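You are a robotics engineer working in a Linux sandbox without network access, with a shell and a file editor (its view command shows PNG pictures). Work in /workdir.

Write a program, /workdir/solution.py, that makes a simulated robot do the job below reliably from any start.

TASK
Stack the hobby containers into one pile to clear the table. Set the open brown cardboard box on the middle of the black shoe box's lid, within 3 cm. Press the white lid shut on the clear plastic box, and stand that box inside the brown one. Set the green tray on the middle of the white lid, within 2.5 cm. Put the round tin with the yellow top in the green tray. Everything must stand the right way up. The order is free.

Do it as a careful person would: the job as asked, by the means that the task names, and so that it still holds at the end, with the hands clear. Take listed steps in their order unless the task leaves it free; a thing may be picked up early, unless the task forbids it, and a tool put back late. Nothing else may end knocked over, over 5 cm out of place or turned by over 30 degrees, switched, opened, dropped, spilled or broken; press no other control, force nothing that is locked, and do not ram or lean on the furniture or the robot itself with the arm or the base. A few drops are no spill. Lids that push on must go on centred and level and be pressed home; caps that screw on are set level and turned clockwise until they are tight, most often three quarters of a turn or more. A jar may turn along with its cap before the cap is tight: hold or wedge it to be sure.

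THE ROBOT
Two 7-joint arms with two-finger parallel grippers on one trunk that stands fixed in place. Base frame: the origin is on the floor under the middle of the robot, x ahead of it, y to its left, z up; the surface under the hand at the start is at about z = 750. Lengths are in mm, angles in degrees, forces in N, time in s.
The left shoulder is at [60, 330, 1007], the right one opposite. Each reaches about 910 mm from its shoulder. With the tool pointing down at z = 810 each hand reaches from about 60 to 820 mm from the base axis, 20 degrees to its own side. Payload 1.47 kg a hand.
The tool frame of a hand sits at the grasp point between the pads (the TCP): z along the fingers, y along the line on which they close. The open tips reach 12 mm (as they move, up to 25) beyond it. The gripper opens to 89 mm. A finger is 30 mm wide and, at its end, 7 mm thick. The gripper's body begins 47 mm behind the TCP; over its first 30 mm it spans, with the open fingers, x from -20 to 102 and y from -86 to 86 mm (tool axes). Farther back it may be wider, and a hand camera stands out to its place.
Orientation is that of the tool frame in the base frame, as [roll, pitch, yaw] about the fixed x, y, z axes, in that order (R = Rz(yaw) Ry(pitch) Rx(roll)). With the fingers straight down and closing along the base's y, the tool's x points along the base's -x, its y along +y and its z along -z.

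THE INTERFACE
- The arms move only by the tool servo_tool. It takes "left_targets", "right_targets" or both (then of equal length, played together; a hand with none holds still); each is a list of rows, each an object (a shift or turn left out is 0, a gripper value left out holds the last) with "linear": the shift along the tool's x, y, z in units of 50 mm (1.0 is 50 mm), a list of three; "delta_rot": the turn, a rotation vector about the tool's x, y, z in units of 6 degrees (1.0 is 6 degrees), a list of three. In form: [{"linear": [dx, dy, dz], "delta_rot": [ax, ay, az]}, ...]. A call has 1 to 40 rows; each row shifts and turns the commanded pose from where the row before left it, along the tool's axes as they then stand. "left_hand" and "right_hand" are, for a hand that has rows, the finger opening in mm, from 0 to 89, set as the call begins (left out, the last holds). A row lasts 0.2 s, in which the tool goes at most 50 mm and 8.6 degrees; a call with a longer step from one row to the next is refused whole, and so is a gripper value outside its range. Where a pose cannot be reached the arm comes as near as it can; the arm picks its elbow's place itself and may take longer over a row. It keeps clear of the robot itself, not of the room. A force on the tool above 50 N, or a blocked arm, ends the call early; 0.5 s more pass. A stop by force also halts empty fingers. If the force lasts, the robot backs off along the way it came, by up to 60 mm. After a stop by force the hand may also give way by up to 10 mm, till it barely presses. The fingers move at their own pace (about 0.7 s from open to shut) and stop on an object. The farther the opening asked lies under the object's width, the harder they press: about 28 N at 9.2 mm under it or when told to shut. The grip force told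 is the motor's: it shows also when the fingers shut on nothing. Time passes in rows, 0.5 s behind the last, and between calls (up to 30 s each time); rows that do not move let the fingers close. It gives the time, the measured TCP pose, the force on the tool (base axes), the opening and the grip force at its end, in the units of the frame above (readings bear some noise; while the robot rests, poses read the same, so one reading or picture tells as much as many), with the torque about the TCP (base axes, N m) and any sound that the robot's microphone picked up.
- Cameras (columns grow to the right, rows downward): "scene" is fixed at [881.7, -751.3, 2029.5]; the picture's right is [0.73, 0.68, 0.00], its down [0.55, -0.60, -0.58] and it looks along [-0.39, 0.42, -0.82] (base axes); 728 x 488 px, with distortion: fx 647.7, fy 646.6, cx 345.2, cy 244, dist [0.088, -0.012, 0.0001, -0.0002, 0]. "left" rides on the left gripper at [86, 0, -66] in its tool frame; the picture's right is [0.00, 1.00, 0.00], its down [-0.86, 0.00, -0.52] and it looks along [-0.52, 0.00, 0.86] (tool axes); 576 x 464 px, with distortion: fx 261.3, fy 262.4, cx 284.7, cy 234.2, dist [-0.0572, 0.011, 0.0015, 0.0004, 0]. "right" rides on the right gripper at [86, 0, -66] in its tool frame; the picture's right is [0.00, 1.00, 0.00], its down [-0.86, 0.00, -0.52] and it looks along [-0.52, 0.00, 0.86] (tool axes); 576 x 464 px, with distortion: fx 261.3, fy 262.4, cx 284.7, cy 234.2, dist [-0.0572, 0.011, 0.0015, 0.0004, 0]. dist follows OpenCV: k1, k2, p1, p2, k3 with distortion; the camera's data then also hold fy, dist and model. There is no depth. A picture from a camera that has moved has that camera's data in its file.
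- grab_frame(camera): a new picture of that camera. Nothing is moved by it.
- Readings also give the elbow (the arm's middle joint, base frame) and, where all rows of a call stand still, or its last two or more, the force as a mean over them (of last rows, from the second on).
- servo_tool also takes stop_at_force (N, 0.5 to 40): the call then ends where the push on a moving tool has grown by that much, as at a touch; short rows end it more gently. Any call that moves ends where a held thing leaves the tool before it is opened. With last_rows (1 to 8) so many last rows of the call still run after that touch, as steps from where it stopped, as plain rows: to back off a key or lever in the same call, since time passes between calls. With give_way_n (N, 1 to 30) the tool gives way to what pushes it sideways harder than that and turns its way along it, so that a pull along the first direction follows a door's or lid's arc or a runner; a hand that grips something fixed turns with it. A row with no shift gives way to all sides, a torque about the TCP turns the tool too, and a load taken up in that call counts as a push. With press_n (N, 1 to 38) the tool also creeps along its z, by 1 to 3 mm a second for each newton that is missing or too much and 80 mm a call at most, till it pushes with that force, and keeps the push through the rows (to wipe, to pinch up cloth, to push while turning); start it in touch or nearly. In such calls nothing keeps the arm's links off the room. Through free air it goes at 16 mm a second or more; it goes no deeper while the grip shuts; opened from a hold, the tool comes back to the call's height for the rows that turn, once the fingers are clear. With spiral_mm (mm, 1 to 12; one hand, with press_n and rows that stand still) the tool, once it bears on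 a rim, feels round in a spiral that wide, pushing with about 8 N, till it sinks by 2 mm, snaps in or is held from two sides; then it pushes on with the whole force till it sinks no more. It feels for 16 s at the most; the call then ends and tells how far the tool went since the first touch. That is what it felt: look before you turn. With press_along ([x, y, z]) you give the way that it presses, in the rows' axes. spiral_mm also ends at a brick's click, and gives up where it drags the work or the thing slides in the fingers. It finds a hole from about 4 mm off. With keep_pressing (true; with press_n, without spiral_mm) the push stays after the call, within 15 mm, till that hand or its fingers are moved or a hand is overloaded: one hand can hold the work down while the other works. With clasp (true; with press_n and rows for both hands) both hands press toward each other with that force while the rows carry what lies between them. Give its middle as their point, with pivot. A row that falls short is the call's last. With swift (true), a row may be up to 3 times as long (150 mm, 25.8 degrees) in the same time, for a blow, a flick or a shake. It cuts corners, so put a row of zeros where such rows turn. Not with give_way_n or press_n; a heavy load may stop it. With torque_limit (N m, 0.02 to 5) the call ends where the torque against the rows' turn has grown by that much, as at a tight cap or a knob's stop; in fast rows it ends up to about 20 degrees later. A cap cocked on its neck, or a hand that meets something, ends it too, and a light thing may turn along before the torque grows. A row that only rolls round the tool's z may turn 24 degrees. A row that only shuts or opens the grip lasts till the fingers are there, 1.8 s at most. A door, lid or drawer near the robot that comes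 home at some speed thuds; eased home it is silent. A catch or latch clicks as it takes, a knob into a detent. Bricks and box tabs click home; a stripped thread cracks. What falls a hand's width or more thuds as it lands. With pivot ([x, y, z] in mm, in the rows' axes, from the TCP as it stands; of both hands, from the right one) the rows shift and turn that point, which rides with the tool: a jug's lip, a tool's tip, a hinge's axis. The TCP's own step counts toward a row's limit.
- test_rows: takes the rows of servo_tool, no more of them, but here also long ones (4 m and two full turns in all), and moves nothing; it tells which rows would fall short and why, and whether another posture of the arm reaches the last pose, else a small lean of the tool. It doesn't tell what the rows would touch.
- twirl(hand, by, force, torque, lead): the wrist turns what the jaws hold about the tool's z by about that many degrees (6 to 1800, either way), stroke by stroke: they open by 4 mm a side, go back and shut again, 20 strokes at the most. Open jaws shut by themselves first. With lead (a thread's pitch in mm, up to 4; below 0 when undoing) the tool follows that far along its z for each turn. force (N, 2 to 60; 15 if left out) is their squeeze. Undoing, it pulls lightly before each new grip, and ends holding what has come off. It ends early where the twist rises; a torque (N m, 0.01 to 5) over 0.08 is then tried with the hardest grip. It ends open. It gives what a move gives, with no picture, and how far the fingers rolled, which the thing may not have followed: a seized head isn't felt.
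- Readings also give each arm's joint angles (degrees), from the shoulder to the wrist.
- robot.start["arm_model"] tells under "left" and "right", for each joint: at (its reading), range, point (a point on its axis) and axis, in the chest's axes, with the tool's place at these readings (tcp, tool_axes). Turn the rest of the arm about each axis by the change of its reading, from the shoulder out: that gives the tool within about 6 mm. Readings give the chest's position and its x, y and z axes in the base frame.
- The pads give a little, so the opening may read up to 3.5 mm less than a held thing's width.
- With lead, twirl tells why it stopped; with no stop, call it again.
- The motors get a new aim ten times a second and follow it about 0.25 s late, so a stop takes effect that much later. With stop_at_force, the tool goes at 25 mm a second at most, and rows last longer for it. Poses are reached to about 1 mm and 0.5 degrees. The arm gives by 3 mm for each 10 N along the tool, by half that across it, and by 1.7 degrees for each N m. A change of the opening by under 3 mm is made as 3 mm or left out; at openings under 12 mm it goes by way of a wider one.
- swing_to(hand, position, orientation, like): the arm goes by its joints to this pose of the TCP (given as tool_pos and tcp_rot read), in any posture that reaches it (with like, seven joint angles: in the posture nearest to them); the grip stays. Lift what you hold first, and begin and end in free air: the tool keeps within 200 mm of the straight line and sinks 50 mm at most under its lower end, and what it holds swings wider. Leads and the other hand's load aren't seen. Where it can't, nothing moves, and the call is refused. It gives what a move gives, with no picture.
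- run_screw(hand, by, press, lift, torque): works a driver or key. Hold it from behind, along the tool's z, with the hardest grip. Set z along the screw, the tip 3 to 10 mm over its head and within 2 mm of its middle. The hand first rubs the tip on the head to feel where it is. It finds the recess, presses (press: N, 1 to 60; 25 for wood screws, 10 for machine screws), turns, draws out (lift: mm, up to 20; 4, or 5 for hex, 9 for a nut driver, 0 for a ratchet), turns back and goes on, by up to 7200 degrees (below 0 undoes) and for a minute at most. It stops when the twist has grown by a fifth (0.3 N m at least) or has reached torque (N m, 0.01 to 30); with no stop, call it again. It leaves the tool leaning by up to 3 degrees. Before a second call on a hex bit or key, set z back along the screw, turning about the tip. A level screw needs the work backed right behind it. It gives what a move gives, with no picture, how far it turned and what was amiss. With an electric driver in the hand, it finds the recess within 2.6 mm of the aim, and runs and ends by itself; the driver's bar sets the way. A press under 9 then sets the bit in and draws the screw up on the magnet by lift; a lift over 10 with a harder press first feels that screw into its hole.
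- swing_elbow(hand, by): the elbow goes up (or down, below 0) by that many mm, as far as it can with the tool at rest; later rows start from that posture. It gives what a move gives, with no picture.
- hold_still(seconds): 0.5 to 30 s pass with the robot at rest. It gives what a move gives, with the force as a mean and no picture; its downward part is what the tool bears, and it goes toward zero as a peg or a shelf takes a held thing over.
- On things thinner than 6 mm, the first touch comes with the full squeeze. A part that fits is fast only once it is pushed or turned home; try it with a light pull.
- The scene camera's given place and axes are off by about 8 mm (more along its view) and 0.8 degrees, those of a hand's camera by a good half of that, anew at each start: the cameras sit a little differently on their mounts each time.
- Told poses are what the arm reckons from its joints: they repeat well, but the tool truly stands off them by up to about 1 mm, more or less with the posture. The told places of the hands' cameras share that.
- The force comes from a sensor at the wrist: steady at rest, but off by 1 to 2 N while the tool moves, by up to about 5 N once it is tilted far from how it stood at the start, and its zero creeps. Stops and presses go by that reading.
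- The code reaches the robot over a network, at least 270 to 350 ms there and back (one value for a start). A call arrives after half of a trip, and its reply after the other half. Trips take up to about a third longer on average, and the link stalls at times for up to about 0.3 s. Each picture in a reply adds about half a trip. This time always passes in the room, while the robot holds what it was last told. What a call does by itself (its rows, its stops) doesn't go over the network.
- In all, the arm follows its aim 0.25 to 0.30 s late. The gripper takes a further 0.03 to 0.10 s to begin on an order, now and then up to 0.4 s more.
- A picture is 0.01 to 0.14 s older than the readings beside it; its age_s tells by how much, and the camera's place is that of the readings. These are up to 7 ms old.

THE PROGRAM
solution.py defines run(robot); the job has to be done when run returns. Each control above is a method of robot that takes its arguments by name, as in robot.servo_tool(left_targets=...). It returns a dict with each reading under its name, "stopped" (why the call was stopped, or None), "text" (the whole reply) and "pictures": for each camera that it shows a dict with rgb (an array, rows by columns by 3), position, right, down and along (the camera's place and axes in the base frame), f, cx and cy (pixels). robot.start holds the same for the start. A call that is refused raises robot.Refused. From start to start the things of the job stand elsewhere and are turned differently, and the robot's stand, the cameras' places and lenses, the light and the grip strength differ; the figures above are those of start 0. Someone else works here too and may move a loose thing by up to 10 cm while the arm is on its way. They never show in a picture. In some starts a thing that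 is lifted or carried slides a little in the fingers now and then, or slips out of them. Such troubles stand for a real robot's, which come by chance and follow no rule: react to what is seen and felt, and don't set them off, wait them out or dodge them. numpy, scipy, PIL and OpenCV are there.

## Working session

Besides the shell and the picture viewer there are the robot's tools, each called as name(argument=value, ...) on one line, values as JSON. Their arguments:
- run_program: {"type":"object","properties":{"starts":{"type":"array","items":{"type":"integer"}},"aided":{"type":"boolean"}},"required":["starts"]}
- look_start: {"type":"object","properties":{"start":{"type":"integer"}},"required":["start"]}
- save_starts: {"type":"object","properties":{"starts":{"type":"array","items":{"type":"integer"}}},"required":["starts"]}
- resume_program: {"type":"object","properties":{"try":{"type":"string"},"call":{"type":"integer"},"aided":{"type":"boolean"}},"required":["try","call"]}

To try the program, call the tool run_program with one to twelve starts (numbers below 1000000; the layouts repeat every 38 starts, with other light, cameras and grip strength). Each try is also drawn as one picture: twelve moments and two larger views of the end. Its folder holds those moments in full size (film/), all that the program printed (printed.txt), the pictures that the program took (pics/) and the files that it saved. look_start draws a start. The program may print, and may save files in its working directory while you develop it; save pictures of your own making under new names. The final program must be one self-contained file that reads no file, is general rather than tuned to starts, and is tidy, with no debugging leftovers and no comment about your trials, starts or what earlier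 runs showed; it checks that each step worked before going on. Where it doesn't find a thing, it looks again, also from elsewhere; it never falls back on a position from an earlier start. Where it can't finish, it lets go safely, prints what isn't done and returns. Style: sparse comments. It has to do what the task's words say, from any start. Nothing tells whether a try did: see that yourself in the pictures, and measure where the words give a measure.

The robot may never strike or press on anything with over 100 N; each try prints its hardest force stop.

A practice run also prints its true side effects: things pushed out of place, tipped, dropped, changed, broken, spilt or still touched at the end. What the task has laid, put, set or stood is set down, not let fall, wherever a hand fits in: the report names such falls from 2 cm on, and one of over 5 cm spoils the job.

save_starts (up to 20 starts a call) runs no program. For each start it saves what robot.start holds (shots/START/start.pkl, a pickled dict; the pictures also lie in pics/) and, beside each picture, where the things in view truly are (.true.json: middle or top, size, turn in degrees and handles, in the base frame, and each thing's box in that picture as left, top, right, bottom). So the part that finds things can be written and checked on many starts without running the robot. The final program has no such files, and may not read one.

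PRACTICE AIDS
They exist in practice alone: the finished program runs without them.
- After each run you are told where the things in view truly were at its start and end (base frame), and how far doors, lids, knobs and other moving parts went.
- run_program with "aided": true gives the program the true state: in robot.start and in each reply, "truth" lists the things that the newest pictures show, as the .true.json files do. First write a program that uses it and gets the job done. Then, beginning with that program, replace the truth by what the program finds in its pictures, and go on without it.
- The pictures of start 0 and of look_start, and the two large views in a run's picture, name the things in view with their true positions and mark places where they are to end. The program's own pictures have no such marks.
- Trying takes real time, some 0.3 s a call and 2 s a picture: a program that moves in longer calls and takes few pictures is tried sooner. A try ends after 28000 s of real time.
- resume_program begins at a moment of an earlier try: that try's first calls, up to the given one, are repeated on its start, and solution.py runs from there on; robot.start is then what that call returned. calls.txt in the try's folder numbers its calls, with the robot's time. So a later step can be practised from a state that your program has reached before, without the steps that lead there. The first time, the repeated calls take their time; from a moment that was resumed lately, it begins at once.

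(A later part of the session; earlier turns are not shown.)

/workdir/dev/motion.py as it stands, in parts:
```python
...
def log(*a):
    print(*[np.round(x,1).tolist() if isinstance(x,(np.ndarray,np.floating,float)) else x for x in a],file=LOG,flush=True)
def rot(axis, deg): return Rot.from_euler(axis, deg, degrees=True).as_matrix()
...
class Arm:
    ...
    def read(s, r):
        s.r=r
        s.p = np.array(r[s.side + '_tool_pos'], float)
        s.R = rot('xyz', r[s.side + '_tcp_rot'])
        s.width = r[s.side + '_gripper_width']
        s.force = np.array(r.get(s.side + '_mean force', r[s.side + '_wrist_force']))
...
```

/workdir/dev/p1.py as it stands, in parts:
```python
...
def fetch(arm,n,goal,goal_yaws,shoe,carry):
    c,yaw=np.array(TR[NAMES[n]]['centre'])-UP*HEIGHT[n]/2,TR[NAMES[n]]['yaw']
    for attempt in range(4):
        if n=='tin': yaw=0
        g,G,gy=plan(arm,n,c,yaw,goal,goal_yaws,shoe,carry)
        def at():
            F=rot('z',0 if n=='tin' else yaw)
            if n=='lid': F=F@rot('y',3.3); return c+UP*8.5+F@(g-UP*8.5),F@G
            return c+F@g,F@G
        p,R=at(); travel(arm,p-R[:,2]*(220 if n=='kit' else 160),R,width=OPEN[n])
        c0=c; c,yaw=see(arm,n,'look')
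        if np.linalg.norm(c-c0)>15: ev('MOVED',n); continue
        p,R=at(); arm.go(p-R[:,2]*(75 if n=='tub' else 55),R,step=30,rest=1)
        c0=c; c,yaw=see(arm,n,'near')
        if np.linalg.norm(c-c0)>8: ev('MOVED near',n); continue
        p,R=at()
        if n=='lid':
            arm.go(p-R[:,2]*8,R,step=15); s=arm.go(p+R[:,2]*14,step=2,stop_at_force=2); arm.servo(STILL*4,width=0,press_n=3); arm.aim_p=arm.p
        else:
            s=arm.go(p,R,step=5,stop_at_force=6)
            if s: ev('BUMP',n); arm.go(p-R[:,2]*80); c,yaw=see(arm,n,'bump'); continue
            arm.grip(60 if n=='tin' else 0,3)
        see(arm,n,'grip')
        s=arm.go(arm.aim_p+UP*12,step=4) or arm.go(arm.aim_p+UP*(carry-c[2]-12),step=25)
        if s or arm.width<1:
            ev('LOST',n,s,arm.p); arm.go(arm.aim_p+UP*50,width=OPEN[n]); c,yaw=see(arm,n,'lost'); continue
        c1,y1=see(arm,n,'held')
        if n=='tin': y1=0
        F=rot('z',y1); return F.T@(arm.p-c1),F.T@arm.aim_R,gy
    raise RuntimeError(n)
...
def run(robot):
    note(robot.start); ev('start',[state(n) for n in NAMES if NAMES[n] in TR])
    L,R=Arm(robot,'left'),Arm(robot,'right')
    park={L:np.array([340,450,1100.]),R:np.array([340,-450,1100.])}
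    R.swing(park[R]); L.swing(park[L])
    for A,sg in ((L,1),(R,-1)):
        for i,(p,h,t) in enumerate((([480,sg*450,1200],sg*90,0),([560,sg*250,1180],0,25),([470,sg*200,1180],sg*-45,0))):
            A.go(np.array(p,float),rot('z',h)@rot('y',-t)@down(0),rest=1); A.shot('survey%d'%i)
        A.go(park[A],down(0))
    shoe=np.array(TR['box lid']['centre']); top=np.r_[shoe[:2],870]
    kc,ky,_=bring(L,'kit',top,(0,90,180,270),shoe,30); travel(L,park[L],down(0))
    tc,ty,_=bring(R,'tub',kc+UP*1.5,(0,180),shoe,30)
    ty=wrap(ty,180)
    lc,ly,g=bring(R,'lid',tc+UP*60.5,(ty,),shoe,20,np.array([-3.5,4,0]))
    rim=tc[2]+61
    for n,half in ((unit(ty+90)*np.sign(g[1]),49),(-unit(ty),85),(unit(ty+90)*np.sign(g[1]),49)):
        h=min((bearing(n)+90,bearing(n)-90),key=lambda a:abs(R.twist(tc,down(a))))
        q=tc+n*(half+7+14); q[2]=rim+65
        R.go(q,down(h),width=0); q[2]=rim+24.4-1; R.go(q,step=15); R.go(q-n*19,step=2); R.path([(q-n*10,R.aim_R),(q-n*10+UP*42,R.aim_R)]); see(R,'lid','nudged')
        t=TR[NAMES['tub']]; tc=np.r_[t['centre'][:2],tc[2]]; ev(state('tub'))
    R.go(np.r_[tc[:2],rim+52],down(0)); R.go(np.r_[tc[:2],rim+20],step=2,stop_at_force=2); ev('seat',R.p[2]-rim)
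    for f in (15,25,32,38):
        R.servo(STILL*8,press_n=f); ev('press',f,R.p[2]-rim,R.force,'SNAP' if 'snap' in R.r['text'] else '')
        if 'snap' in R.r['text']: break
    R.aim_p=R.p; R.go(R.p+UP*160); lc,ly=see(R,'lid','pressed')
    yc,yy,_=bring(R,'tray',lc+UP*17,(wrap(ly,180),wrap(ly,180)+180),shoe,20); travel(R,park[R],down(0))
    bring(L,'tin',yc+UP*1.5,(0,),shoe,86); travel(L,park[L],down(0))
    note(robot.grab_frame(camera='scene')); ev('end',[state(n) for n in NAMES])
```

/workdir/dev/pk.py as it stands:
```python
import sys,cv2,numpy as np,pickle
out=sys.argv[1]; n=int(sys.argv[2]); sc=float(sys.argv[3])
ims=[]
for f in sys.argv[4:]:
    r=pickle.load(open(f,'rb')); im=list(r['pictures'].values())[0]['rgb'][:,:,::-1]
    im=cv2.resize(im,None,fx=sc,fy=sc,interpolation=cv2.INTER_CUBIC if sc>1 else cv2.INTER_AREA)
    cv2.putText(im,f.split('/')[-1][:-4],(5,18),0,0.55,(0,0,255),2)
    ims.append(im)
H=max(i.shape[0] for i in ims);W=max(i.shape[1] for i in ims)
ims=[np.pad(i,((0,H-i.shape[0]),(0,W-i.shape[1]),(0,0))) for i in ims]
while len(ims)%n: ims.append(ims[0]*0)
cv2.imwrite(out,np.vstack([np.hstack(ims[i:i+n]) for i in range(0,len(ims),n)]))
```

View /workdir/runs/018_start2/film.png

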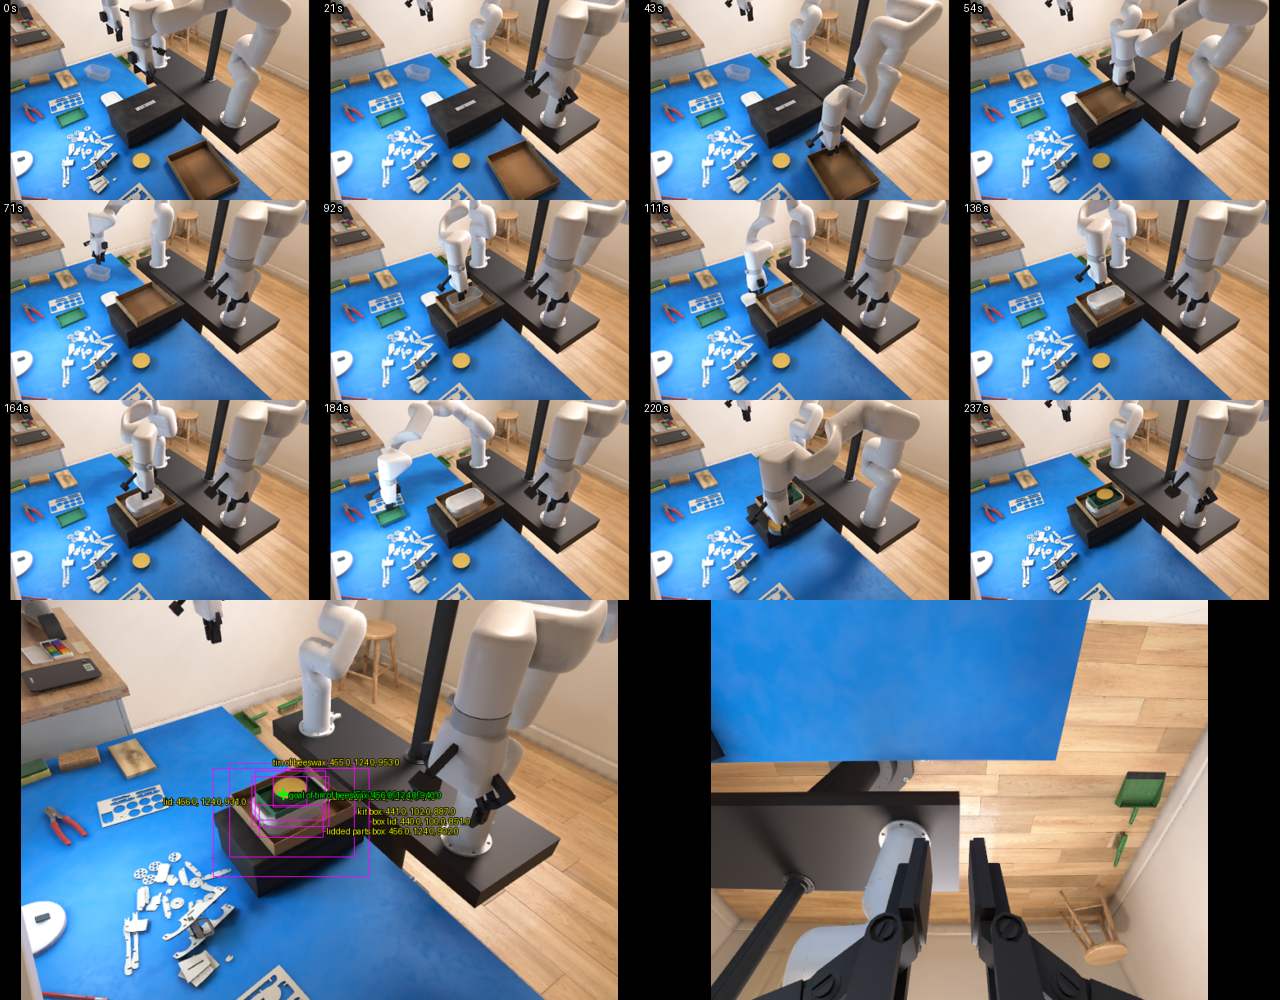

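```bash
cd /workdir; python dev/pk.py dev/m.png 6 0.55 runs/018_start2/s*.pkl
```

```text
(no output)
```

View /workdir/dev/m.png

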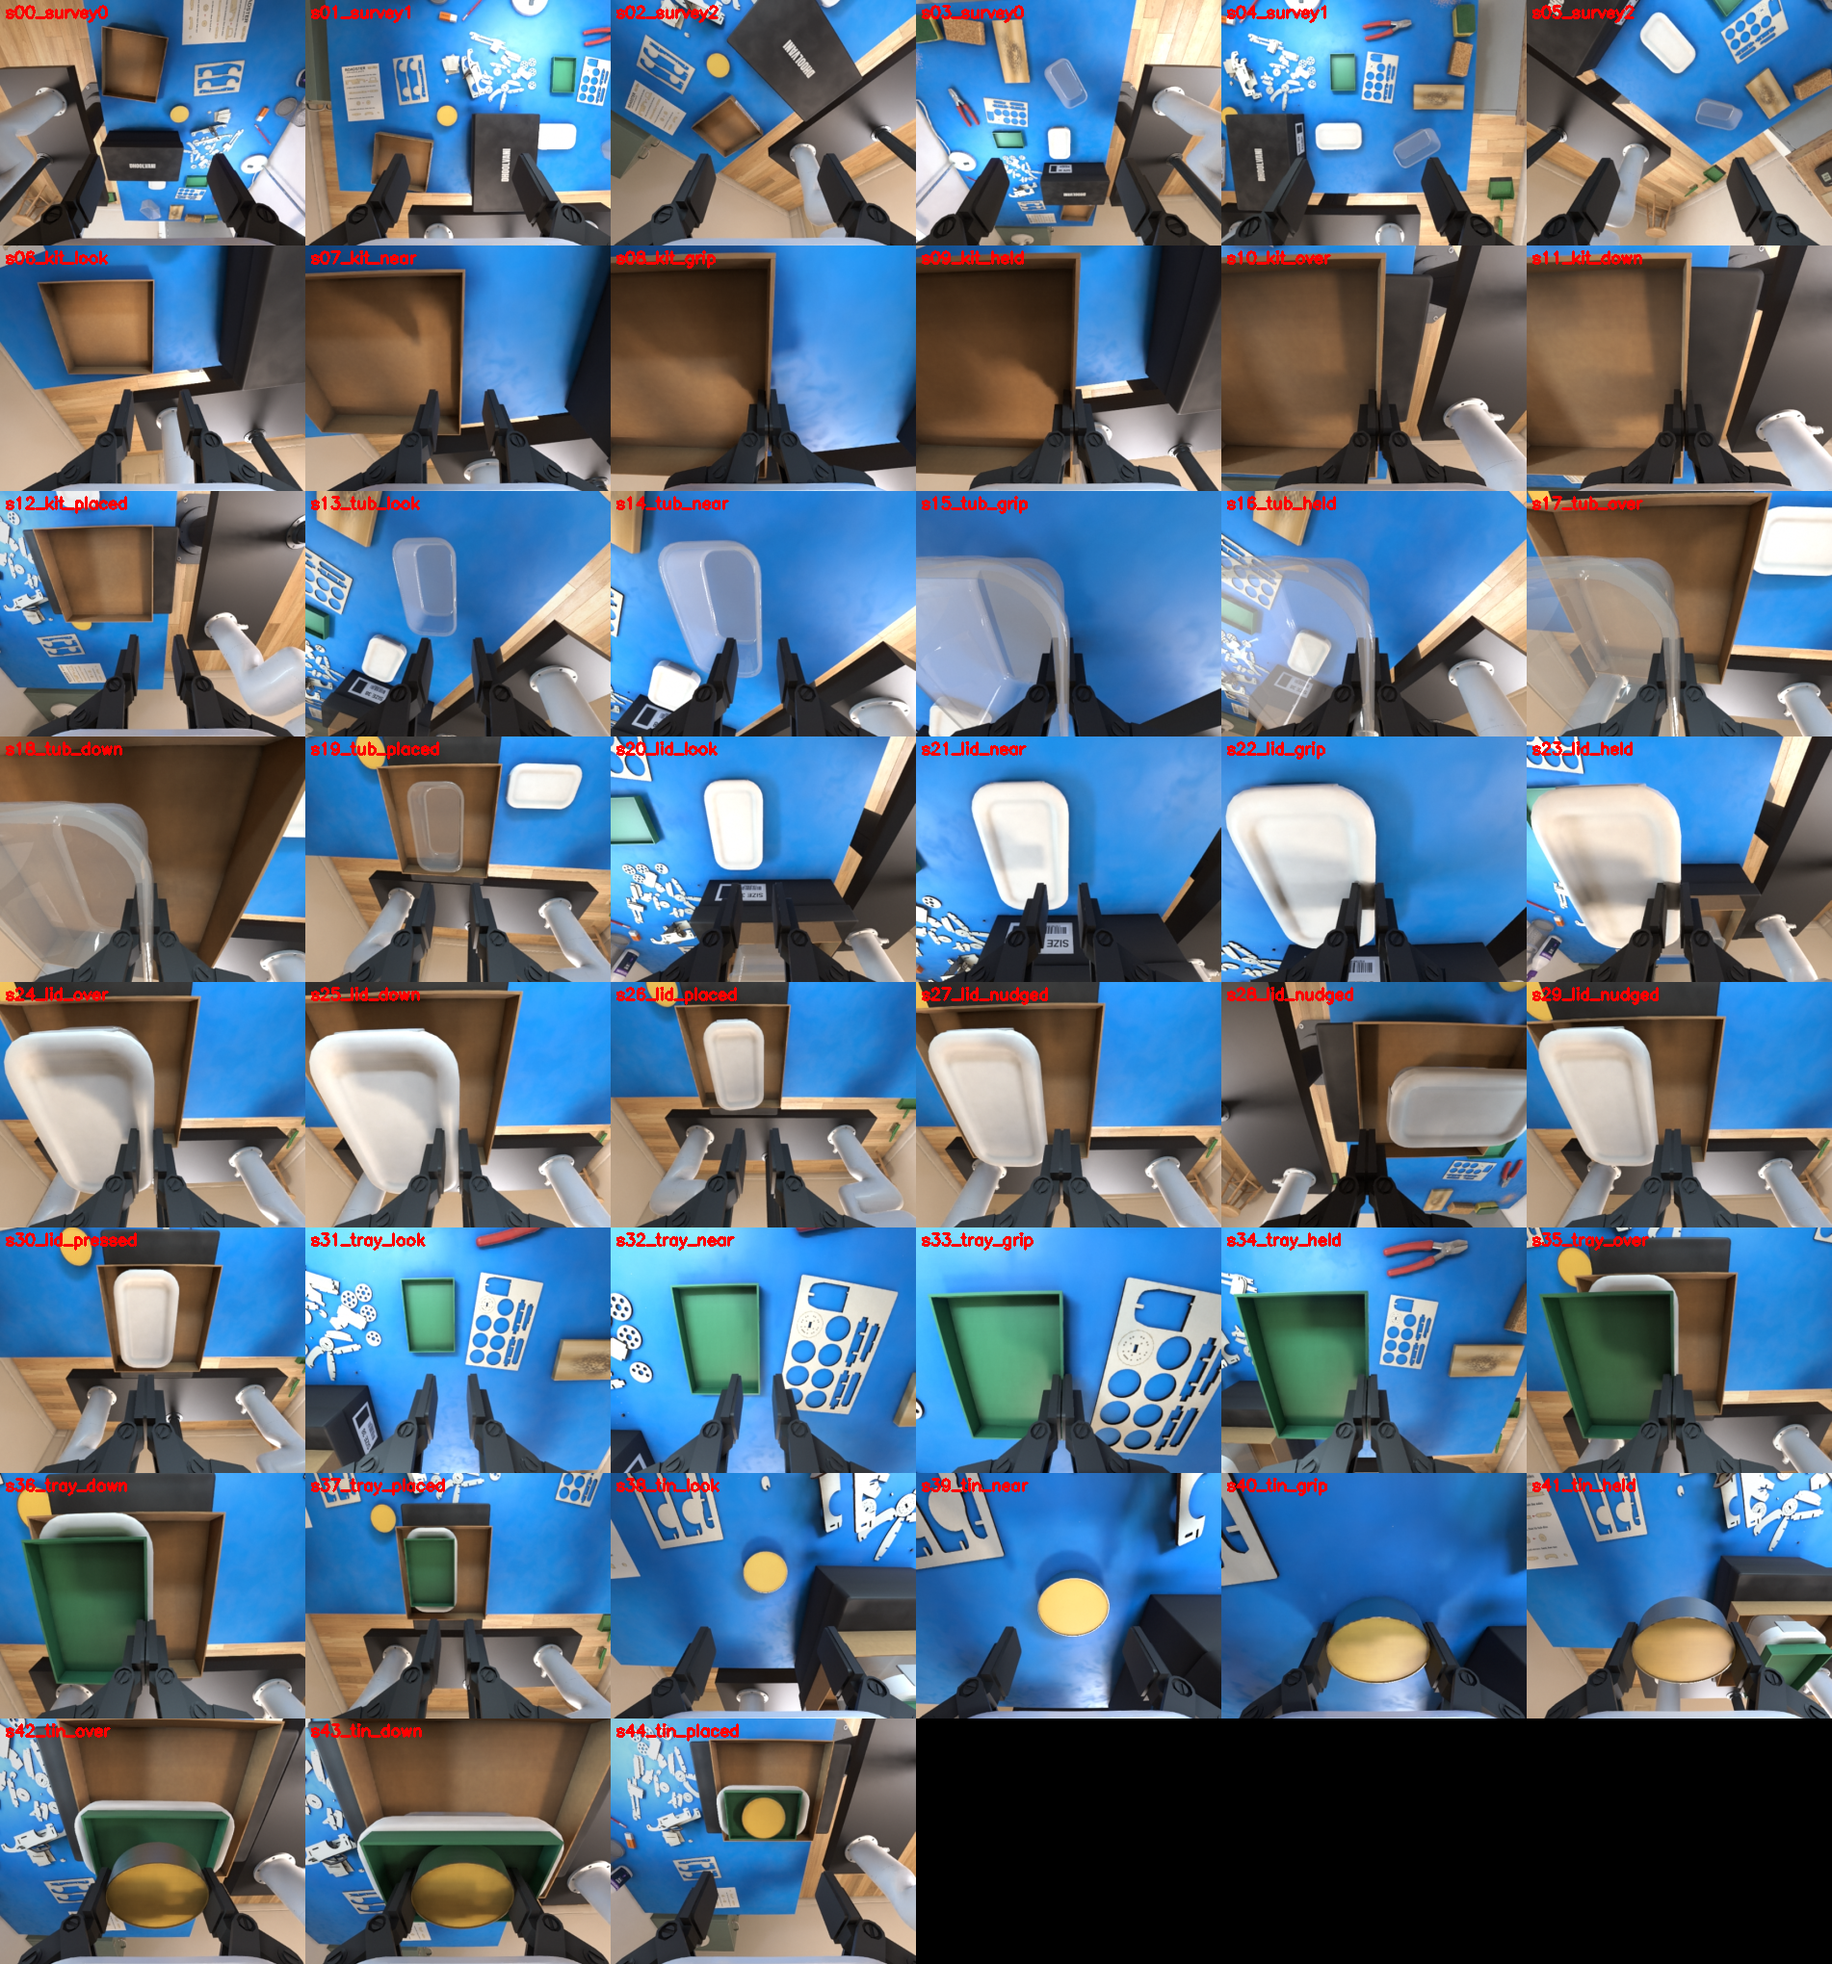

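```bash
cd /workdir; grep -A6 "over tray" runs/018_start2/log.txt | cut -c1-260; python - <<'E'
s=open('dev/p1.py').read()
s=s.replace("F=rot('z',y1); return","F=rot('z',y1)@rot('y',3.3*(n=='lid')); return")
s=s.replace("half+7+14","half+13+12").replace("q-n*19","q-n*17")
open('dev/p1.py','w').write(s)
E
cat dev/motion.py dev/p1.py > solution.py
cat > dev/evs.py <<'E'
import sys,re,glob
for d in sorted(glob.glob('/workdir/runs/%s_*'%sys.argv[1]),key=lambda d:int(d.split('start')[-1])):
    L=[l[3:].strip() for l in open(d+'/log.txt') if l.startswith('EV')]
    o=[]
    for i,l in enumerate(L):
        if re.match('MOVED|LOST|BUMP',l): o+=['   '+x[:120] for x in L[i-1:i+2]]
        m=re.match(r'[\d.]+ (held|over|down|placed) (\w+) .* t(\d+)',l)
        if m and int(m[3])>3 and (m[1],m[2])!=('placed','lid'): o.append('   '+l[:120])
    print(d.split('/')[-1],[l for l in L if l.startswith('seat')],[l.split(' [')[0] for l in L if 'SNAP' in l],'touch',[l.split()[-1] for l in L if l.startswith('touch')],'END' if L[-1].startswith('end') else 'NOEND'); print('\n'.join(o)) if o else 0
E
```

```text
EV 191.1 over tray [456.0, 123.0, 987.0] y0 t0 w 2.0 tcp [439.3, 79.7, 1010.4]
  right 193.1 [439.3, 81.0, 984.8] [-179.9, -12.2, -0.2] F [0.1, 0.2, -0.8] w 2.0 24.3  
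  right 195.2 [440.2, 80.7, 977.3] [-179.9, -12.3, -0.2] F [-0.4, 0.0, 0.5] w 2.0 24.0 stopped in row 6 (right hand): the force on the tool changed by as muc 
EV 195.2 down tray [456.0, 124.0, 950.0] y0 t3 w 2.0 tcp [440.2, 80.7, 977.3]
EV touch stopped in row 6 (right hand): the force on the tool changed 7.0
  right 197.3 [440.3, 80.7, 977.4] [-179.9, -12.3, -0.2] F [0.0, 0.1, -0.4] w 19.9 0.0  
  right 198.8 [431.0, 80.7, 1015.9] [-179.9, -11.7, 0.3] F [0.1, -0.3, -0.7] w 19.9 0.1  
```

run_program(starts=[0,1,3,4,5,6,7,8,9,10], aided=true)

```text
start 0: the program ran to its end; ended at 279 s after 164 calls; force stops 0; side effects: none; picture: runs/019_start0/film.png
truly, at the start (base frame, mm): kit box middle [369.0, 424.0, 768.0], turned 103.0 degrees; box lid middle [390.0, 50.0, 852.0], turned 0.0 degrees; lidded parts box middle [393.0, -473.0, 780.0], turned -141.0 degrees; kit box top [369.0, 424.0, 751.0], turned 103.0 degrees; parts tray middle [649.0, -155.0, 758.0], turned 0.0 degrees; lid middle [460.0, -180.0, 763.0], turned -90.0 degrees; tin of beeswax middle [478.0, 223.0, 762.0], turned -74.0 degrees; parts tray top [649.0, -155.0, 751.0], turned 0.0 degrees; shoe box middle [390.0, 50.0, 808.0], turned 0.0 degrees; plywood sheet middle [675.0, -335.0, 751.0], turned -8.0 degrees; hub disc middle [716.0, -305.0, 751.0], turned -8.0 degrees; front bumper middle [593.0, 27.0, 751.0], turned -12.0 degrees; spoked wheel middle [654.0, -82.0, 751.0], turned 6.0 degrees; side panel middle [685.0, 140.0, 807.0], turned 18.0 degrees; rear bumper middle [617.0, 60.0, 751.0], turned -49.0 degrees; hub disc middle [636.0, 83.0, 751.0], turned -25.0 degrees
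truly, at the end (base frame, mm): kit box middle [392.0, 52.0, 887.0], turned 0.0 degrees; box lid middle [390.0, 50.0, 851.0], turned 0.0 degrees; lidded parts box middle [398.0, 67.0, 902.0], turned -179.0 degrees; kit box top [392.0, 52.0, 871.0], turned 0.0 degrees; parts tray middle [398.0, 68.0, 947.0], turned 1.0 degrees; lid middle [398.0, 67.0, 931.0], turned 1.0 degrees; tin of beeswax middle [398.0, 67.0, 953.0], turned 99.0 degrees; parts tray top [398.0, 68.0, 940.0], turned 1.0 degrees; display base middle [605.0, -555.0, 756.0], turned -90.0 degrees

start 1: the program ran to its end; ended at 243 s after 142 calls; force stops 0; side effects: none; picture: runs/019_start1/film.png
truly, at the start (base frame, mm): kit box middle [398.0, 286.0, 768.0], turned -22.0 degrees; box lid middle [440.0, 0.0, 852.0], turned 0.0 degrees; lidded parts box middle [365.0, -487.0, 780.0], turned -36.0 degrees; kit box top [398.0, 286.0, 751.0], turned -22.0 degrees; parts tray middle [764.0, -228.0, 758.0], turned 0.0 degrees; lid middle [510.0, -230.0, 763.0], turned -90.0 degrees; tin of beeswax middle [593.0, 167.0, 762.0], turned 99.0 degrees; parts tray top [764.0, -228.0, 751.0], turned 0.0 degrees; shoe box middle [440.0, 0.0, 808.0], turned 0.0 degrees; front bumper middle [643.0, -23.0, 751.0], turned -12.0 degrees; side panel middle [735.0, 90.0, 807.0], turned 18.0 degrees; rear bumper middle [667.0, 10.0, 751.0], turned -49.0 degrees; hub disc middle [686.0, 33.0, 751.0], turned -25.0 degrees; windscreen frame middle [735.0, 119.0, 789.0], turned 108.0 degrees; dashboard middle [716.0, 41.0, 751.0], turned -109.0 degrees; hub disc middle [694.0, -28.0, 751.0], turned -132.0 degrees
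truly, at the end (base frame, mm): kit box middle [442.0, 1.0, 887.0], turned -90.0 degrees; box lid middle [440.0, 0.0, 851.0], turned 0.0 degrees; lidded parts box middle [445.0, 12.0, 902.0], turned -1.0 degrees; parts tray middle [446.0, 12.0, 947.0], turned -1.0 degrees; lid middle [445.0, 12.0, 931.0], turned -1.0 degrees; tin of beeswax middle [446.0, 12.0, 953.0], turned -51.0 degrees; parts tray top [446.0, 12.0, 940.0], turned -1.0 degrees

start 3: the program ran to its end; ended at 255 s after 148 calls; force stops 0; side effects: none; picture: runs/019_start3/film.png
truly, at the start (base frame, mm): kit box middle [332.0, 478.0, 768.0], turned 73.0 degrees; box lid middle [390.0, 50.0, 852.0], turned 0.0 degrees; lidded parts box middle [424.0, -516.0, 780.0], turned -44.0 degrees; kit box top [332.0, 478.0, 751.0], turned 73.0 degrees; parts tray middle [654.0, -208.0, 758.0], turned 0.0 degrees; lid middle [460.0, -180.0, 763.0], turned -90.0 degrees; tin of beeswax middle [499.0, 236.0, 762.0], turned 71.0 degrees; parts tray top [654.0, -208.0, 751.0], turned 0.0 degrees; shoe box middle [390.0, 50.0, 808.0], turned 0.0 degrees; front bumper middle [593.0, 27.0, 751.0], turned -12.0 degrees; rear bumper middle [617.0, 60.0, 751.0], turned -49.0 degrees; side panel middle [685.0, 140.0, 807.0], turned 18.0 degrees; hub disc middle [636.0, 83.0, 751.0], turned -25.0 degrees; plywood sheet middle [675.0, -335.0, 751.0], turned -8.0 degrees; hub disc middle [644.0, 22.0, 751.0], turned -132.0 degrees; windscreen frame middle [685.0, 168.0, 789.0], turned 108.0 degrees
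truly, at the end (base frame, mm): kit box middle [391.0, 51.0, 887.0], turned -90.0 degrees; box lid middle [390.0, 50.0, 851.0], turned 0.0 degrees; lidded parts box middle [395.0, 63.0, 902.0], turned -1.0 degrees; kit box top [391.0, 51.0, 871.0], turned -90.0 degrees; parts tray middle [395.0, 64.0, 947.0], turned -1.0 degrees; lid middle [395.0, 63.0, 931.0], turned -1.0 degrees; tin of beeswax middle [396.0, 65.0, 953.0], turned -25.0 degrees; parts tray top [395.0, 64.0, 940.0], turned -1.0 degrees; display base middle [605.0, -555.0, 756.0], turned -90.0 degrees

start 4: the program ran to its end; ended at 237 s after 137 calls; force stops 0; side effects: none; picture: runs/019_start4/film.png
truly, at the start (base frame, mm): kit box middle [376.0, 388.0, 768.0], turned -138.0 degrees; box lid middle [440.0, 50.0, 852.0], turned 0.0 degrees; lidded parts box middle [408.0, -450.0, 780.0], turned 145.0 degrees; kit box top [376.0, 388.0, 751.0], turned -138.0 degrees; parts tray middle [869.0, -149.0, 758.0], turned 0.0 degrees; lid middle [510.0, -180.0, 763.0], turned -90.0 degrees; tin of beeswax middle [610.0, 250.0, 762.0], turned -90.0 degrees; parts tray top [869.0, -149.0, 751.0], turned 0.0 degrees; shoe box middle [440.0, 50.0, 808.0], turned 0.0 degrees; plywood sheet middle [725.0, -335.0, 751.0], turned -8.0 degrees; front bumper middle [643.0, 27.0, 751.0], turned -12.0 degrees; side panel middle [735.0, 140.0, 807.0], turned 18.0 degrees; rear bumper middle [667.0, 60.0, 751.0], turned -49.0 degrees; hub disc middle [686.0, 83.0, 751.0], turned -25.0 degrees; hub disc middle [766.0, -305.0, 751.0], turned -8.0 degrees; windscreen frame middle [735.0, 168.0, 789.0], turned 108.0 degrees
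truly, at the end (base frame, mm): kit box middle [441.0, 51.0, 887.0], turned 90.0 degrees; box lid middle [440.0, 50.0, 851.0], turned 0.0 degrees; lidded parts box middle [447.0, 64.0, 902.0], turned -179.0 degrees; parts tray middle [447.0, 64.0, 947.0], turned 1.0 degrees; lid middle [447.0, 64.0, 931.0], turned 1.0 degrees; tin of beeswax middle [448.0, 66.0, 953.0], turned -165.0 degrees; parts tray top [447.0, 64.0, 940.0], turned 1.0 degrees

start 5: the program ran to its end; ended at 241 s after 141 calls; force stops 0; side effects: none; picture: runs/019_start5/film.png
truly, at the start (base frame, mm): kit box middle [363.0, 331.0, 768.0], turned -100.0 degrees; box lid middle [440.0, 50.0, 852.0], turned 0.0 degrees; lidded parts box middle [339.0, -341.0, 780.0], turned -36.0 degrees; kit box top [363.0, 331.0, 751.0], turned -100.0 degrees; parts tray middle [779.0, -184.0, 758.0], turned 0.0 degrees; lid middle [510.0, -180.0, 763.0], turned -90.0 degrees; tin of beeswax middle [568.0, 290.0, 762.0], turned 51.0 degrees; parts tray top [779.0, -184.0, 751.0], turned 0.0 degrees; shoe box middle [440.0, 50.0, 808.0], turned 0.0 degrees; plywood sheet middle [725.0, -335.0, 751.0], turned -8.0 degrees; hub disc middle [766.0, -305.0, 751.0], turned -8.0 degrees; display base middle [655.0, -555.0, 756.0], turned -90.0 degrees; front bumper middle [643.0, 27.0, 751.0], turned -12.0 degrees; spoked wheel middle [704.0, -82.0, 751.0], turned 6.0 degrees; rear bumper middle [667.0, 60.0, 751.0], turned -49.0 degrees
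truly, at the end (base frame, mm): kit box middle [441.0, 51.0, 887.0], turned 180.0 degrees; box lid middle [440.0, 50.0, 851.0], turned 0.0 degrees; lidded parts box middle [447.0, 63.0, 902.0], turned 0.0 degrees; parts tray middle [446.0, 63.0, 947.0], turned 0.0 degrees; lid middle [447.0, 63.0, 931.0], turned 0.0 degrees; tin of beeswax middle [446.0, 63.0, 953.0], turned -39.0 degrees; parts tray top [446.0, 63.0, 940.0], turned 0.0 degrees

start 6: the program ran to its end; ended at 249 s after 141 calls; force stops 0; side effects: none; picture: runs/019_start6/film.png
truly, at the start (base frame, mm): kit box middle [351.0, 257.0, 768.0], turned 25.0 degrees; box lid middle [390.0, 0.0, 852.0], turned 0.0 degrees; lidded parts box middle [423.0, -504.0, 780.0], turned -26.0 degrees; kit box top [351.0, 257.0, 751.0], turned 25.0 degrees; parts tray middle [648.0, -220.0, 758.0], turned 0.0 degrees; lid middle [460.0, -230.0, 763.0], turned -90.0 degrees; tin of beeswax middle [548.0, 169.0, 762.0], turned 1.0 degrees; parts tray top [648.0, -220.0, 751.0], turned 0.0 degrees; shoe box middle [390.0, 0.0, 808.0], turned 0.0 degrees; front bumper middle [593.0, -23.0, 751.0], turned -12.0 degrees; side panel middle [685.0, 90.0, 807.0], turned 18.0 degrees; rear bumper middle [617.0, 10.0, 751.0], turned -49.0 degrees; hub disc middle [636.0, 33.0, 751.0], turned -25.0 degrees; hub disc middle [644.0, -28.0, 751.0], turned -132.0 degrees; axle bar middle [633.0, -70.0, 751.0], turned -80.0 degrees; windscreen frame middle [685.0, 118.0, 789.0], turned 108.0 degrees
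truly, at the end (base frame, mm): kit box middle [391.0, 1.0, 887.0], turned 90.0 degrees; box lid middle [390.0, 0.0, 851.0], turned 0.0 degrees; lidded parts box middle [398.0, 12.0, 902.0], turned 0.0 degrees; parts tray middle [399.0, 13.0, 947.0], turned 0.0 degrees; lid middle [398.0, 12.0, 931.0], turned 0.0 degrees; tin of beeswax middle [399.0, 12.0, 953.0], turned -149.0 degrees; parts tray top [399.0, 13.0, 940.0], turned 0.0 degrees

start 7: the program ran to its end; ended at 242 s after 138 calls; force stops 0; side effects: none; picture: runs/019_start7/film.png
truly, at the start (base frame, mm): kit box middle [361.0, 337.0, 768.0], turned -40.0 degrees; box lid middle [390.0, 0.0, 852.0], turned 0.0 degrees; lidded parts box middle [292.0, -388.0, 780.0], turned 70.0 degrees; kit box top [361.0, 337.0, 751.0], turned -40.0 degrees; parts tray middle [745.0, -255.0, 758.0], turned 0.0 degrees; lid middle [460.0, -230.0, 763.0], turned -90.0 degrees; tin of beeswax middle [560.0, 200.0, 762.0], turned -90.0 degrees; parts tray top [745.0, -255.0, 751.0], turned 0.0 degrees; shoe box middle [390.0, 0.0, 808.0], turned 0.0 degrees; rear bumper middle [617.0, 10.0, 751.0], turned -49.0 degrees; side panel middle [685.0, 90.0, 807.0], turned 18.0 degrees; hub disc middle [636.0, 33.0, 751.0], turned -25.0 degrees; spoked wheel middle [654.0, -132.0, 751.0], turned 6.0 degrees; hub disc middle [644.0, -28.0, 751.0], turned -132.0 degrees; windscreen frame middle [685.0, 118.0, 789.0], turned 108.0 degrees; axle bar middle [633.0, -70.0, 751.0], turned -80.0 degrees
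truly, at the end (base frame, mm): kit box middle [391.0, 2.0, 887.0], turned 0.0 degrees; box lid middle [390.0, 0.0, 851.0], turned 0.0 degrees; lidded parts box middle [398.0, 11.0, 902.0], turned 0.0 degrees; parts tray middle [399.0, 11.0, 947.0], turned 0.0 degrees; lid middle [398.0, 11.0, 931.0], turned 0.0 degrees; tin of beeswax middle [399.0, 11.0, 953.0], turned -165.0 degrees; parts tray top [399.0, 11.0, 940.0], turned 0.0 degrees

start 8: the program ran to its end; ended at 237 s after 136 calls; force stops 0; side effects: none; picture: runs/019_start8/film.png
truly, at the start (base frame, mm): kit box middle [396.0, 361.0, 768.0], turned -154.0 degrees; box lid middle [440.0, 100.0, 852.0], turned 0.0 degrees; lidded parts box middle [425.0, -491.0, 780.0], turned -18.0 degrees; kit box top [396.0, 361.0, 751.0], turned -154.0 degrees; parts tray middle [537.0, -292.0, 758.0], turned 0.0 degrees; lid middle [510.0, -130.0, 763.0], turned -90.0 degrees; tin of beeswax middle [593.0, 291.0, 762.0], turned 173.0 degrees; parts tray top [537.0, -292.0, 751.0], turned 0.0 degrees; shoe box middle [440.0, 100.0, 808.0], turned 0.0 degrees; front bumper middle [643.0, 77.0, 751.0], turned -12.0 degrees; rear bumper middle [667.0, 110.0, 751.0], turned -49.0 degrees; axle bar middle [683.0, 30.0, 751.0], turned -80.0 degrees; hub disc middle [694.0, 72.0, 751.0], turned -132.0 degrees; hub disc middle [686.0, 133.0, 751.0], turned -25.0 degrees
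truly, at the end (base frame, mm): kit box middle [440.0, 101.0, 888.0], turned -180.0 degrees; box lid middle [440.0, 100.0, 852.0], turned 0.0 degrees; lidded parts box middle [446.0, 112.0, 902.0], turned 0.0 degrees; parts tray middle [446.0, 112.0, 948.0], turned 0.0 degrees; lid middle [446.0, 112.0, 931.0], turned 0.0 degrees; tin of beeswax middle [447.0, 112.0, 954.0], turned 83.0 degrees; parts tray top [446.0, 112.0, 941.0], turned 0.0 degrees

start 9: the program ran to its end; ended at 240 s after 139 calls; force stops 0; side effects: none; picture: runs/019_start9/film.png
truly, at the start (base frame, mm): kit box middle [412.0, 373.0, 768.0], turned 143.0 degrees; box lid middle [440.0, 50.0, 852.0], turned 0.0 degrees; lidded parts box middle [393.0, -565.0, 780.0], turned -118.0 degrees; kit box top [412.0, 373.0, 751.0], turned 143.0 degrees; parts tray middle [534.0, -340.0, 758.0], turned 0.0 degrees; lid middle [510.0, -180.0, 763.0], turned -90.0 degrees; tin of beeswax middle [610.0, 250.0, 762.0], turned -90.0 degrees; parts tray top [534.0, -340.0, 751.0], turned 0.0 degrees; shoe box middle [440.0, 50.0, 808.0], turned 0.0 degrees; front bumper middle [643.0, 27.0, 751.0], turned -12.0 degrees; rear bumper middle [667.0, 60.0, 751.0], turned -49.0 degrees; axle bar middle [683.0, -20.0, 751.0], turned -80.0 degrees; hub disc middle [686.0, 83.0, 751.0], turned -25.0 degrees; hub disc middle [694.0, 22.0, 751.0], turned -132.0 degrees; side panel middle [735.0, 140.0, 807.0], turned 18.0 degrees; nose panel middle [712.0, -10.0, 751.0], turned -101.0 degrees
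truly, at the end (base frame, mm): kit box middle [443.0, 52.0, 887.0], turned 180.0 degrees; box lid middle [440.0, 50.0, 851.0], turned 0.0 degrees; lidded parts box middle [446.0, 63.0, 902.0], turned 0.0 degrees; parts tray middle [447.0, 63.0, 947.0], turned 0.0 degrees; lid middle [446.0, 63.0, 931.0], turned 0.0 degrees; tin of beeswax middle [447.0, 62.0, 953.0], turned -165.0 degrees; parts tray top [447.0, 63.0, 940.0], turned 0.0 degrees

start 10: the program ran to its end; ended at 251 s after 145 calls; force stops 0; side effects: none; picture: runs/019_start10/film.png
truly, at the start (base frame, mm): kit box middle [419.0, 485.0, 768.0], turned -150.0 degrees; box lid middle [490.0, 50.0, 852.0], turned 0.0 degrees; lidded parts box middle [387.0, -351.0, 780.0], turned 112.0 degrees; kit box top [419.0, 485.0, 751.0], turned -150.0 degrees; parts tray middle [712.0, -219.0, 758.0], turned 0.0 degrees; lid middle [560.0, -180.0, 763.0], turned -90.0 degrees; tin of beeswax middle [607.0, 227.0, 762.0], turned -149.0 degrees; parts tray top [712.0, -219.0, 751.0], turned 0.0 degrees; shoe box middle [490.0, 50.0, 808.0], turned 0.0 degrees
truly, at the end (base frame, mm): kit box middle [491.0, 52.0, 887.0], turned 180.0 degrees; box lid middle [490.0, 50.0, 851.0], turned 0.0 degrees; lidded parts box middle [497.0, 69.0, 902.0], turned -179.0 degrees; parts tray middle [497.0, 69.0, 947.0], turned 1.0 degrees; lid middle [497.0, 69.0, 931.0], turned 1.0 degrees; tin of beeswax middle [498.0, 70.0, 953.0], turned 28.0 degrees; parts tray top [497.0, 69.0, 940.0], turned 1.0 degrees
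```

```bash
cd /workdir; python dev/evs.py 019
```

```text
019_start0 ['seat 29.0'] ['press 25 26.3'] touch ['0.3', '0.5', '0.4', '-2.1', '0.4'] END
   40.4 near kit [342.0, 471.0, 768.0] y102 t0 w 40.0 tcp [390.4, 328.6, 841.8]
   MOVED near kit
   43.4 look kit [342.0, 471.0, 768.0] y102 t0 w 40.0 tcp [361.5, 375.3, 1007.2]
   118.0 grip lid [461.0, -180.0, 764.0] y-90 t4 w 12.0 tcp [417.8, -182.1, 793.0]
   LOST lid stopped in row 4 (right hand): the held thing left the tool; the commanded pose is now the measured one [417.7,
   122.7 lost lid [496.0, -179.0, 763.0] y-97 t3 w 26.0 tcp [417.2, -181.3, 928.8]
   211.7 over tray [397.0, 67.0, 974.0] y1 t6 w 2.0 tcp [397.6, 24.0, 1007.9]
   237.7 grip tin [478.0, 223.0, 762.0] y-74 t0 w 74.8 tcp [478.0, 224.1, 771.7]
   LOST tin stopped in row 5 (left hand): the held thing left the tool; the commanded pose is now the measured one [477.7, 
   242.9 lost tin [478.0, 222.0, 762.0] y-81 t0 w 88.4 tcp [477.6, 224.3, 937.2]
019_start1 ['seat 29.3'] ['press 32 26.3'] touch ['-0.7', '1.2', '0.2', '0.7', '0.0'] END
   41.0 near kit [400.0, 363.0, 768.0] y-21 t0 w 40.3 tcp [436.6, 384.2, 841.6]
   MOVED near kit
   44.3 look kit [400.0, 363.0, 768.0] y-21 t0 w 40.3 tcp [361.1, 264.2, 1007.0]
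019_start3 ['seat 28.8'] ['press 25 26.2'] touch ['0.2', '2.6', '0.3', '-0.4', '0.5'] END
   183.7 grip tray [654.0, -208.0, 758.0] y0 t0 w 1.9 tcp [655.1, -251.1, 779.0]
   LOST tray stopped in row 5 (right hand): the held thing left the tool; the commanded pose is now the measured one [654.8
   188.7 lost tray [655.0, -228.0, 760.0] y-3 t2 w 25.8 tcp [654.6, -250.6, 942.6]
019_start4 ['seat 28.9'] ['press 25 26.1'] touch ['0.4', '-0.2', '1.1', '0.1', '1.0'] END
019_start5 ['seat 29.3'] ['press 25 26.4'] touch ['0.6', '0.8', '0.8', '-0.3', '0.5'] END
   39.5 near kit [425.0, 371.0, 768.0] y-100 t0 w 40.2 tcp [379.0, 427.3, 842.1]
   MOVED near kit
   43.1 look kit [425.0, 371.0, 768.0] y-100 t0 w 40.2 tcp [406.6, 273.9, 1006.6]
   121.7 held lid [511.0, -181.0, 981.0] y-90 t4 w 11.9 tcp [467.9, -181.6, 1009.6]
019_start6 ['seat 29.0'] ['press 25 26.2'] touch ['0.2', '0.7', '0.8', '0.1', '0.6'] END
   41.2 near kit [379.0, 270.0, 768.0] y25 t0 w 40.3 tcp [439.2, 298.1, 841.6]
   MOVED near kit
   44.2 look kit [379.0, 270.0, 768.0] y25 t0 w 40.3 tcp [467.2, 311.2, 1006.5]
   125.2 held lid [461.0, -230.0, 981.0] y-90 t4 w 11.9 tcp [417.7, -231.9, 1009.8]
019_start7 ['seat 29.0'] ['press 32 26.0'] touch ['0.3', '0.8', '0.6', '-0.3', '1.1'] END
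   118.1 held lid [460.0, -229.0, 980.0] y-90 t4 w 12.1 tcp [416.2, -231.3, 1008.7]
019_start8 ['seat 29.6'] ['press 15 27.7'] touch ['-0.3', '1.8', '1.6', '0.8', '0.4'] END
   114.7 held lid [510.0, -129.0, 981.0] y-90 t4 w 11.8 tcp [466.7, -131.0, 1009.6]
019_start9 ['seat 34.3'] ['press 38 26.2'] touch ['-0.6', '0.5', '0.8', '-0.6', '1.4'] END
019_start10 ['seat 28.8'] ['press 32 25.8'] touch ['-0.6', '-0.5', '0.8', '11.0', '4.9'] END
   177.3 near tray [712.0, -219.0, 758.0] y0 t0 w 26.0 tcp [712.4, -262.6, 834.2]
   BUMP tray
   182.1 bump tray [769.0, -207.0, 758.0] y0 t0 w 26.0 tcp [710.3, -262.3, 857.5]
   201.7 over tray [494.0, 68.0, 981.0] y1 t5 w 2.1 tcp [477.5, 22.7, 1009.2]
   205.1 down tray [498.0, 69.0, 952.0] y1 t4 w 2.1 tcp [481.3, 23.9, 979.5]
```

```bash
cd /workdir; grep -E "^EV" runs/019_start9/log.txt | sed -n '/placed tub/,/pressed/p' | cut -c4-130; echo; for s in 0 1 3 4 5 6 7 8 10; do grep -E "^EV.*(down lid|placed lid|nudged|placed tub)" runs/019_start$s/log.txt | awk '{printf "%s %s%s%s %s %s | ", $3,$5,$6,$7,$8,$9} END {print ""}' | sed 's/\.0//g'; done; echo;  grep -E "^EV" runs/019_start10/log.txt | sed -n '/bump tray/,$p' | cut -c4-130 | grep -v end; grep -E "^EV" runs/019_start0/log.txt | sed -n '/grip tray/,/placed tray/p' | cut -c4-130; grep -B3 -A3 "LOST tin" runs/019_start0/log.txt | cut -c1-200
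```

```text
99.4 placed tub [442.0, 50.0, 902.0] y0 t0 w 29.9 tcp [441.4, 4.2, 1095.6]
103.6 look lid [510.0, -180.0, 763.0] y-90 t3 w 26.0 tcp [467.6, -190.8, 953.1]
105.9 near lid [510.0, -180.0, 763.0] y-90 t3 w 26.0 tcp [467.9, -185.0, 848.4]
112.4 grip lid [510.0, -180.0, 764.0] y-90 t3 w 12.0 tcp [467.5, -181.9, 793.2]
117.1 held lid [510.0, -180.0, 980.0] y-90 t3 w 12.0 tcp [467.6, -181.7, 1009.8]
121.1 over lid [439.0, 46.0, 980.0] y0 t1 w 12.0 tcp [438.5, 3.2, 1009.3]
125.4 down lid [438.0, 47.0, 942.0] y0 t1 w 12.0 tcp [438.2, 4.1, 971.1]
touch stopped in row 8 (right hand): the force on the tool changed 0.8
130.4 placed lid [437.0, 45.0, 940.0] y0 t9 w 20.0 tcp [437.6, 3.1, 1130.4]
138.6 nudged lid [437.0, 55.0, 937.0] y1 t4 w 0.0 tcp [441.4, -14.2, 996.9]
tub [442.0, 54.0, 902.0] y1 t0
148.2 nudged lid [441.0, 54.0, 937.0] y1 t4 w 0.0 tcp [342.0, 53.8, 998.0]
tub [442.0, 54.0, 902.0] y1 t0
157.2 nudged lid [442.0, 59.0, 937.0] y1 t4 w 0.0 tcp [442.3, -10.4, 998.2]
tub [443.0, 58.0, 902.0] y0 t0
seat 34.3
press 15 33.0 [-2.3, -1.9, 12.5] 
press 25 31.0 [-2.8, -2.3, 22.8] 
press 32 30.9 [-3.5, -3.2, 30.9] 
press 38 26.2 [-3.1, -3.0, 36.0] SNAP
173.4 pressed lid [446.0, 63.0, 931.0] y0 t0 w 0.0 tcp [442.3, 57.3, 1091.2]

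placed [391,52,902] y180 t0 | down [387,48,941] y0 t1 | placed [387,47,939] y0 t8 | nudged [389,57,938] y-1 t6 | nudged [396,59,933] y1 t0 | nudged [397,65,933] y1 t0 | 
placed [440,0,902] y0 t0 | down [437,-4,941] y0 t1 | placed [436,-6,940] y0 t11 | nudged [439,5,933] y-1 t0 | nudged [443,5,933] y-1 t0 | nudged [443,10,933] y-1 t0 | 
placed [390,52,902] y-1 t0 | down [388,48,941] y-1 t1 | placed [387,48,939] y-1 t7 | nudged [390,57,933] y0 t0 | nudged [394,57,933] y-1 t0 | nudged [394,62,933] y-1 t0 | 
placed [440,50,902] y180 t0 | down [437,45,941] y0 t1 | placed [437,43,940] y0 t11 | nudged [438,56,938] y0 t6 | nudged [446,57,933] y1 t0 | nudged [445,62,933] y1 t0 | 
placed [440,50,902] y0 t0 | down [437,45,941] y0 t2 | placed [437,44,940] y0 t11 | nudged [440,55,933] y0 t0 | nudged [445,55,933] y0 t0 | nudged [445,61,933] y0 t0 | 
placed [391,0,902] y-1 t0 | down [388,-5,941] y-1 t1 | placed [388,-6,940] y-1 t11 | nudged [389,5,938] y-1 t6 | nudged [396,6,933] y0 t0 | nudged [396,10,933] y0 t0 | 
placed [391,0,902] y0 t0 | down [388,-4,941] y0 t1 | placed [388,-5,939] y0 t7 | nudged [391,5,933] y0 t0 | nudged [396,5,933] y0 t0 | nudged [396,10,933] y0 t0 | 
placed [441,100,902] y0 t0 | down [437,96,942] y0 t1 | placed [437,95,939] y0 t8 | nudged [440,105,933] y-1 t0 | nudged [445,105,933] y0 t0 | nudged [445,111,933] y0 t0 | 
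placed [490,51,902] y-180 t0 | down [487,47,941] y0 t0 | placed [486,46,939] y0 t8 | nudged [488,58,938] y-1 t6 | nudged [495,59,933] y1 t0 | nudged [495,66,933] y1 t0 | 

182.1 bump tray [769.0, -207.0, 758.0] y0 t0 w 26.0 tcp [710.3, -262.3, 857.5]
185.2 look tray [769.0, -207.0, 758.0] y0 t0 w 26.0 tcp [718.2, -250.5, 938.0]
187.5 near tray [769.0, -207.0, 758.0] y0 t0 w 26.0 tcp [739.3, -250.5, 833.7]
193.1 grip tray [769.0, -204.0, 758.0] y0 t0 w 2.1 tcp [750.8, -249.9, 780.2]
197.6 held tray [768.0, -205.0, 987.0] y0 t0 w 2.1 tcp [750.1, -250.2, 1008.0]
201.7 over tray [494.0, 68.0, 981.0] y1 t5 w 2.1 tcp [477.5, 22.7, 1009.2]
205.1 down tray [498.0, 69.0, 952.0] y1 t4 w 2.1 tcp [481.3, 23.9, 979.5]
touch stopped in row 3 (right hand): the force on the tool changed 11.0
210.8 placed tray [497.0, 69.0, 947.0] y1 t0 w 20.0 tcp [472.6, 23.4, 1137.7]
219.5 look tin [607.0, 227.0, 762.0] y-149 t0 w 88.9 tcp [606.8, 226.7, 931.6]
221.8 near tin [607.0, 227.0, 762.0] y-149 t0 w 88.9 tcp [607.0, 227.6, 827.6]
227.2 grip tin [606.0, 227.0, 762.0] y-149 t0 w 74.9 tcp [606.2, 227.2, 772.4]
231.7 held tin [607.0, 227.0, 993.0] y-149 t0 w 74.9 tcp [606.8, 227.2, 1002.8]
237.6 over tin [497.0, 69.0, 988.0] y28 t0 w 74.1 tcp [496.7, 68.9, 1002.6]
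241.7 down tin [498.0, 70.0, 953.0] y28 t0 w 74.1 tcp [497.7, 69.4, 967.2]
touch stopped in row 7 (left hand): the force on the tool changed  4.9
246.7 placed tin [498.0, 70.0, 953.0] y28 t0 w 86.3 tcp [498.0, 69.6, 1126.4]
202.9 grip tray [649.0, -156.0, 758.0] y0 t0 w 2.0 tcp [648.7, -200.0, 778.7]
207.6 held tray [649.0, -156.0, 978.0] y0 t3 w 2.0 tcp [648.2, -199.2, 1009.3]
211.7 over tray [397.0, 67.0, 974.0] y1 t6 w 2.0 tcp [397.6, 24.0, 1007.9]
216.2 down tray [398.0, 68.0, 947.0] y1 t0 w 2.0 tcp [398.8, 23.9, 976.7]
touch stopped in row 10 (right hand): the force on the tool change -2.1
221.2 placed tray [398.0, 68.0, 947.0] y1 t0 w 20.0 tcp [398.1, 24.3, 1136.3]
EV 237.7 grip tin [478.0, 223.0, 762.0] y-74 t0 w 74.8 tcp [478.0, 224.1, 771.7]
  left 239.8 [477.9, 224.0, 783.1] [-179.8, -0.1, 90.1] F [-0.4, 0.5, -0.9] w 74.8 27.9  
  left 241.4 [477.7, 224.4, 887.2] [-179.9, -0.1, 90.2] F [-0.3, 0.4, 0.1] w 59.5 0.0 stopped in row 5 (left hand): the held thing left the tool; the comman 
EV LOST tin stopped in row 5 (left hand): the held thing left the tool; the commanded pose is now the measured one [477.7, 224.4, 887.2]
  left 242.9 [477.6, 224.3, 937.2] [-179.9, -0.1, 90.1] F [-0.4, 0.6, 0.0] w 88.4 0.0  
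EV 242.9 lost tin [478.0, 222.0, 762.0] y-81 t0 w 88.4 tcp [477.6, 224.3, 937.2]
  left 245.8 [478.2, 221.6, 931.5] [-179.8, -0.1, 90.1] F [-0.8, 0.4, 0.3] w 88.4 0.0  
```

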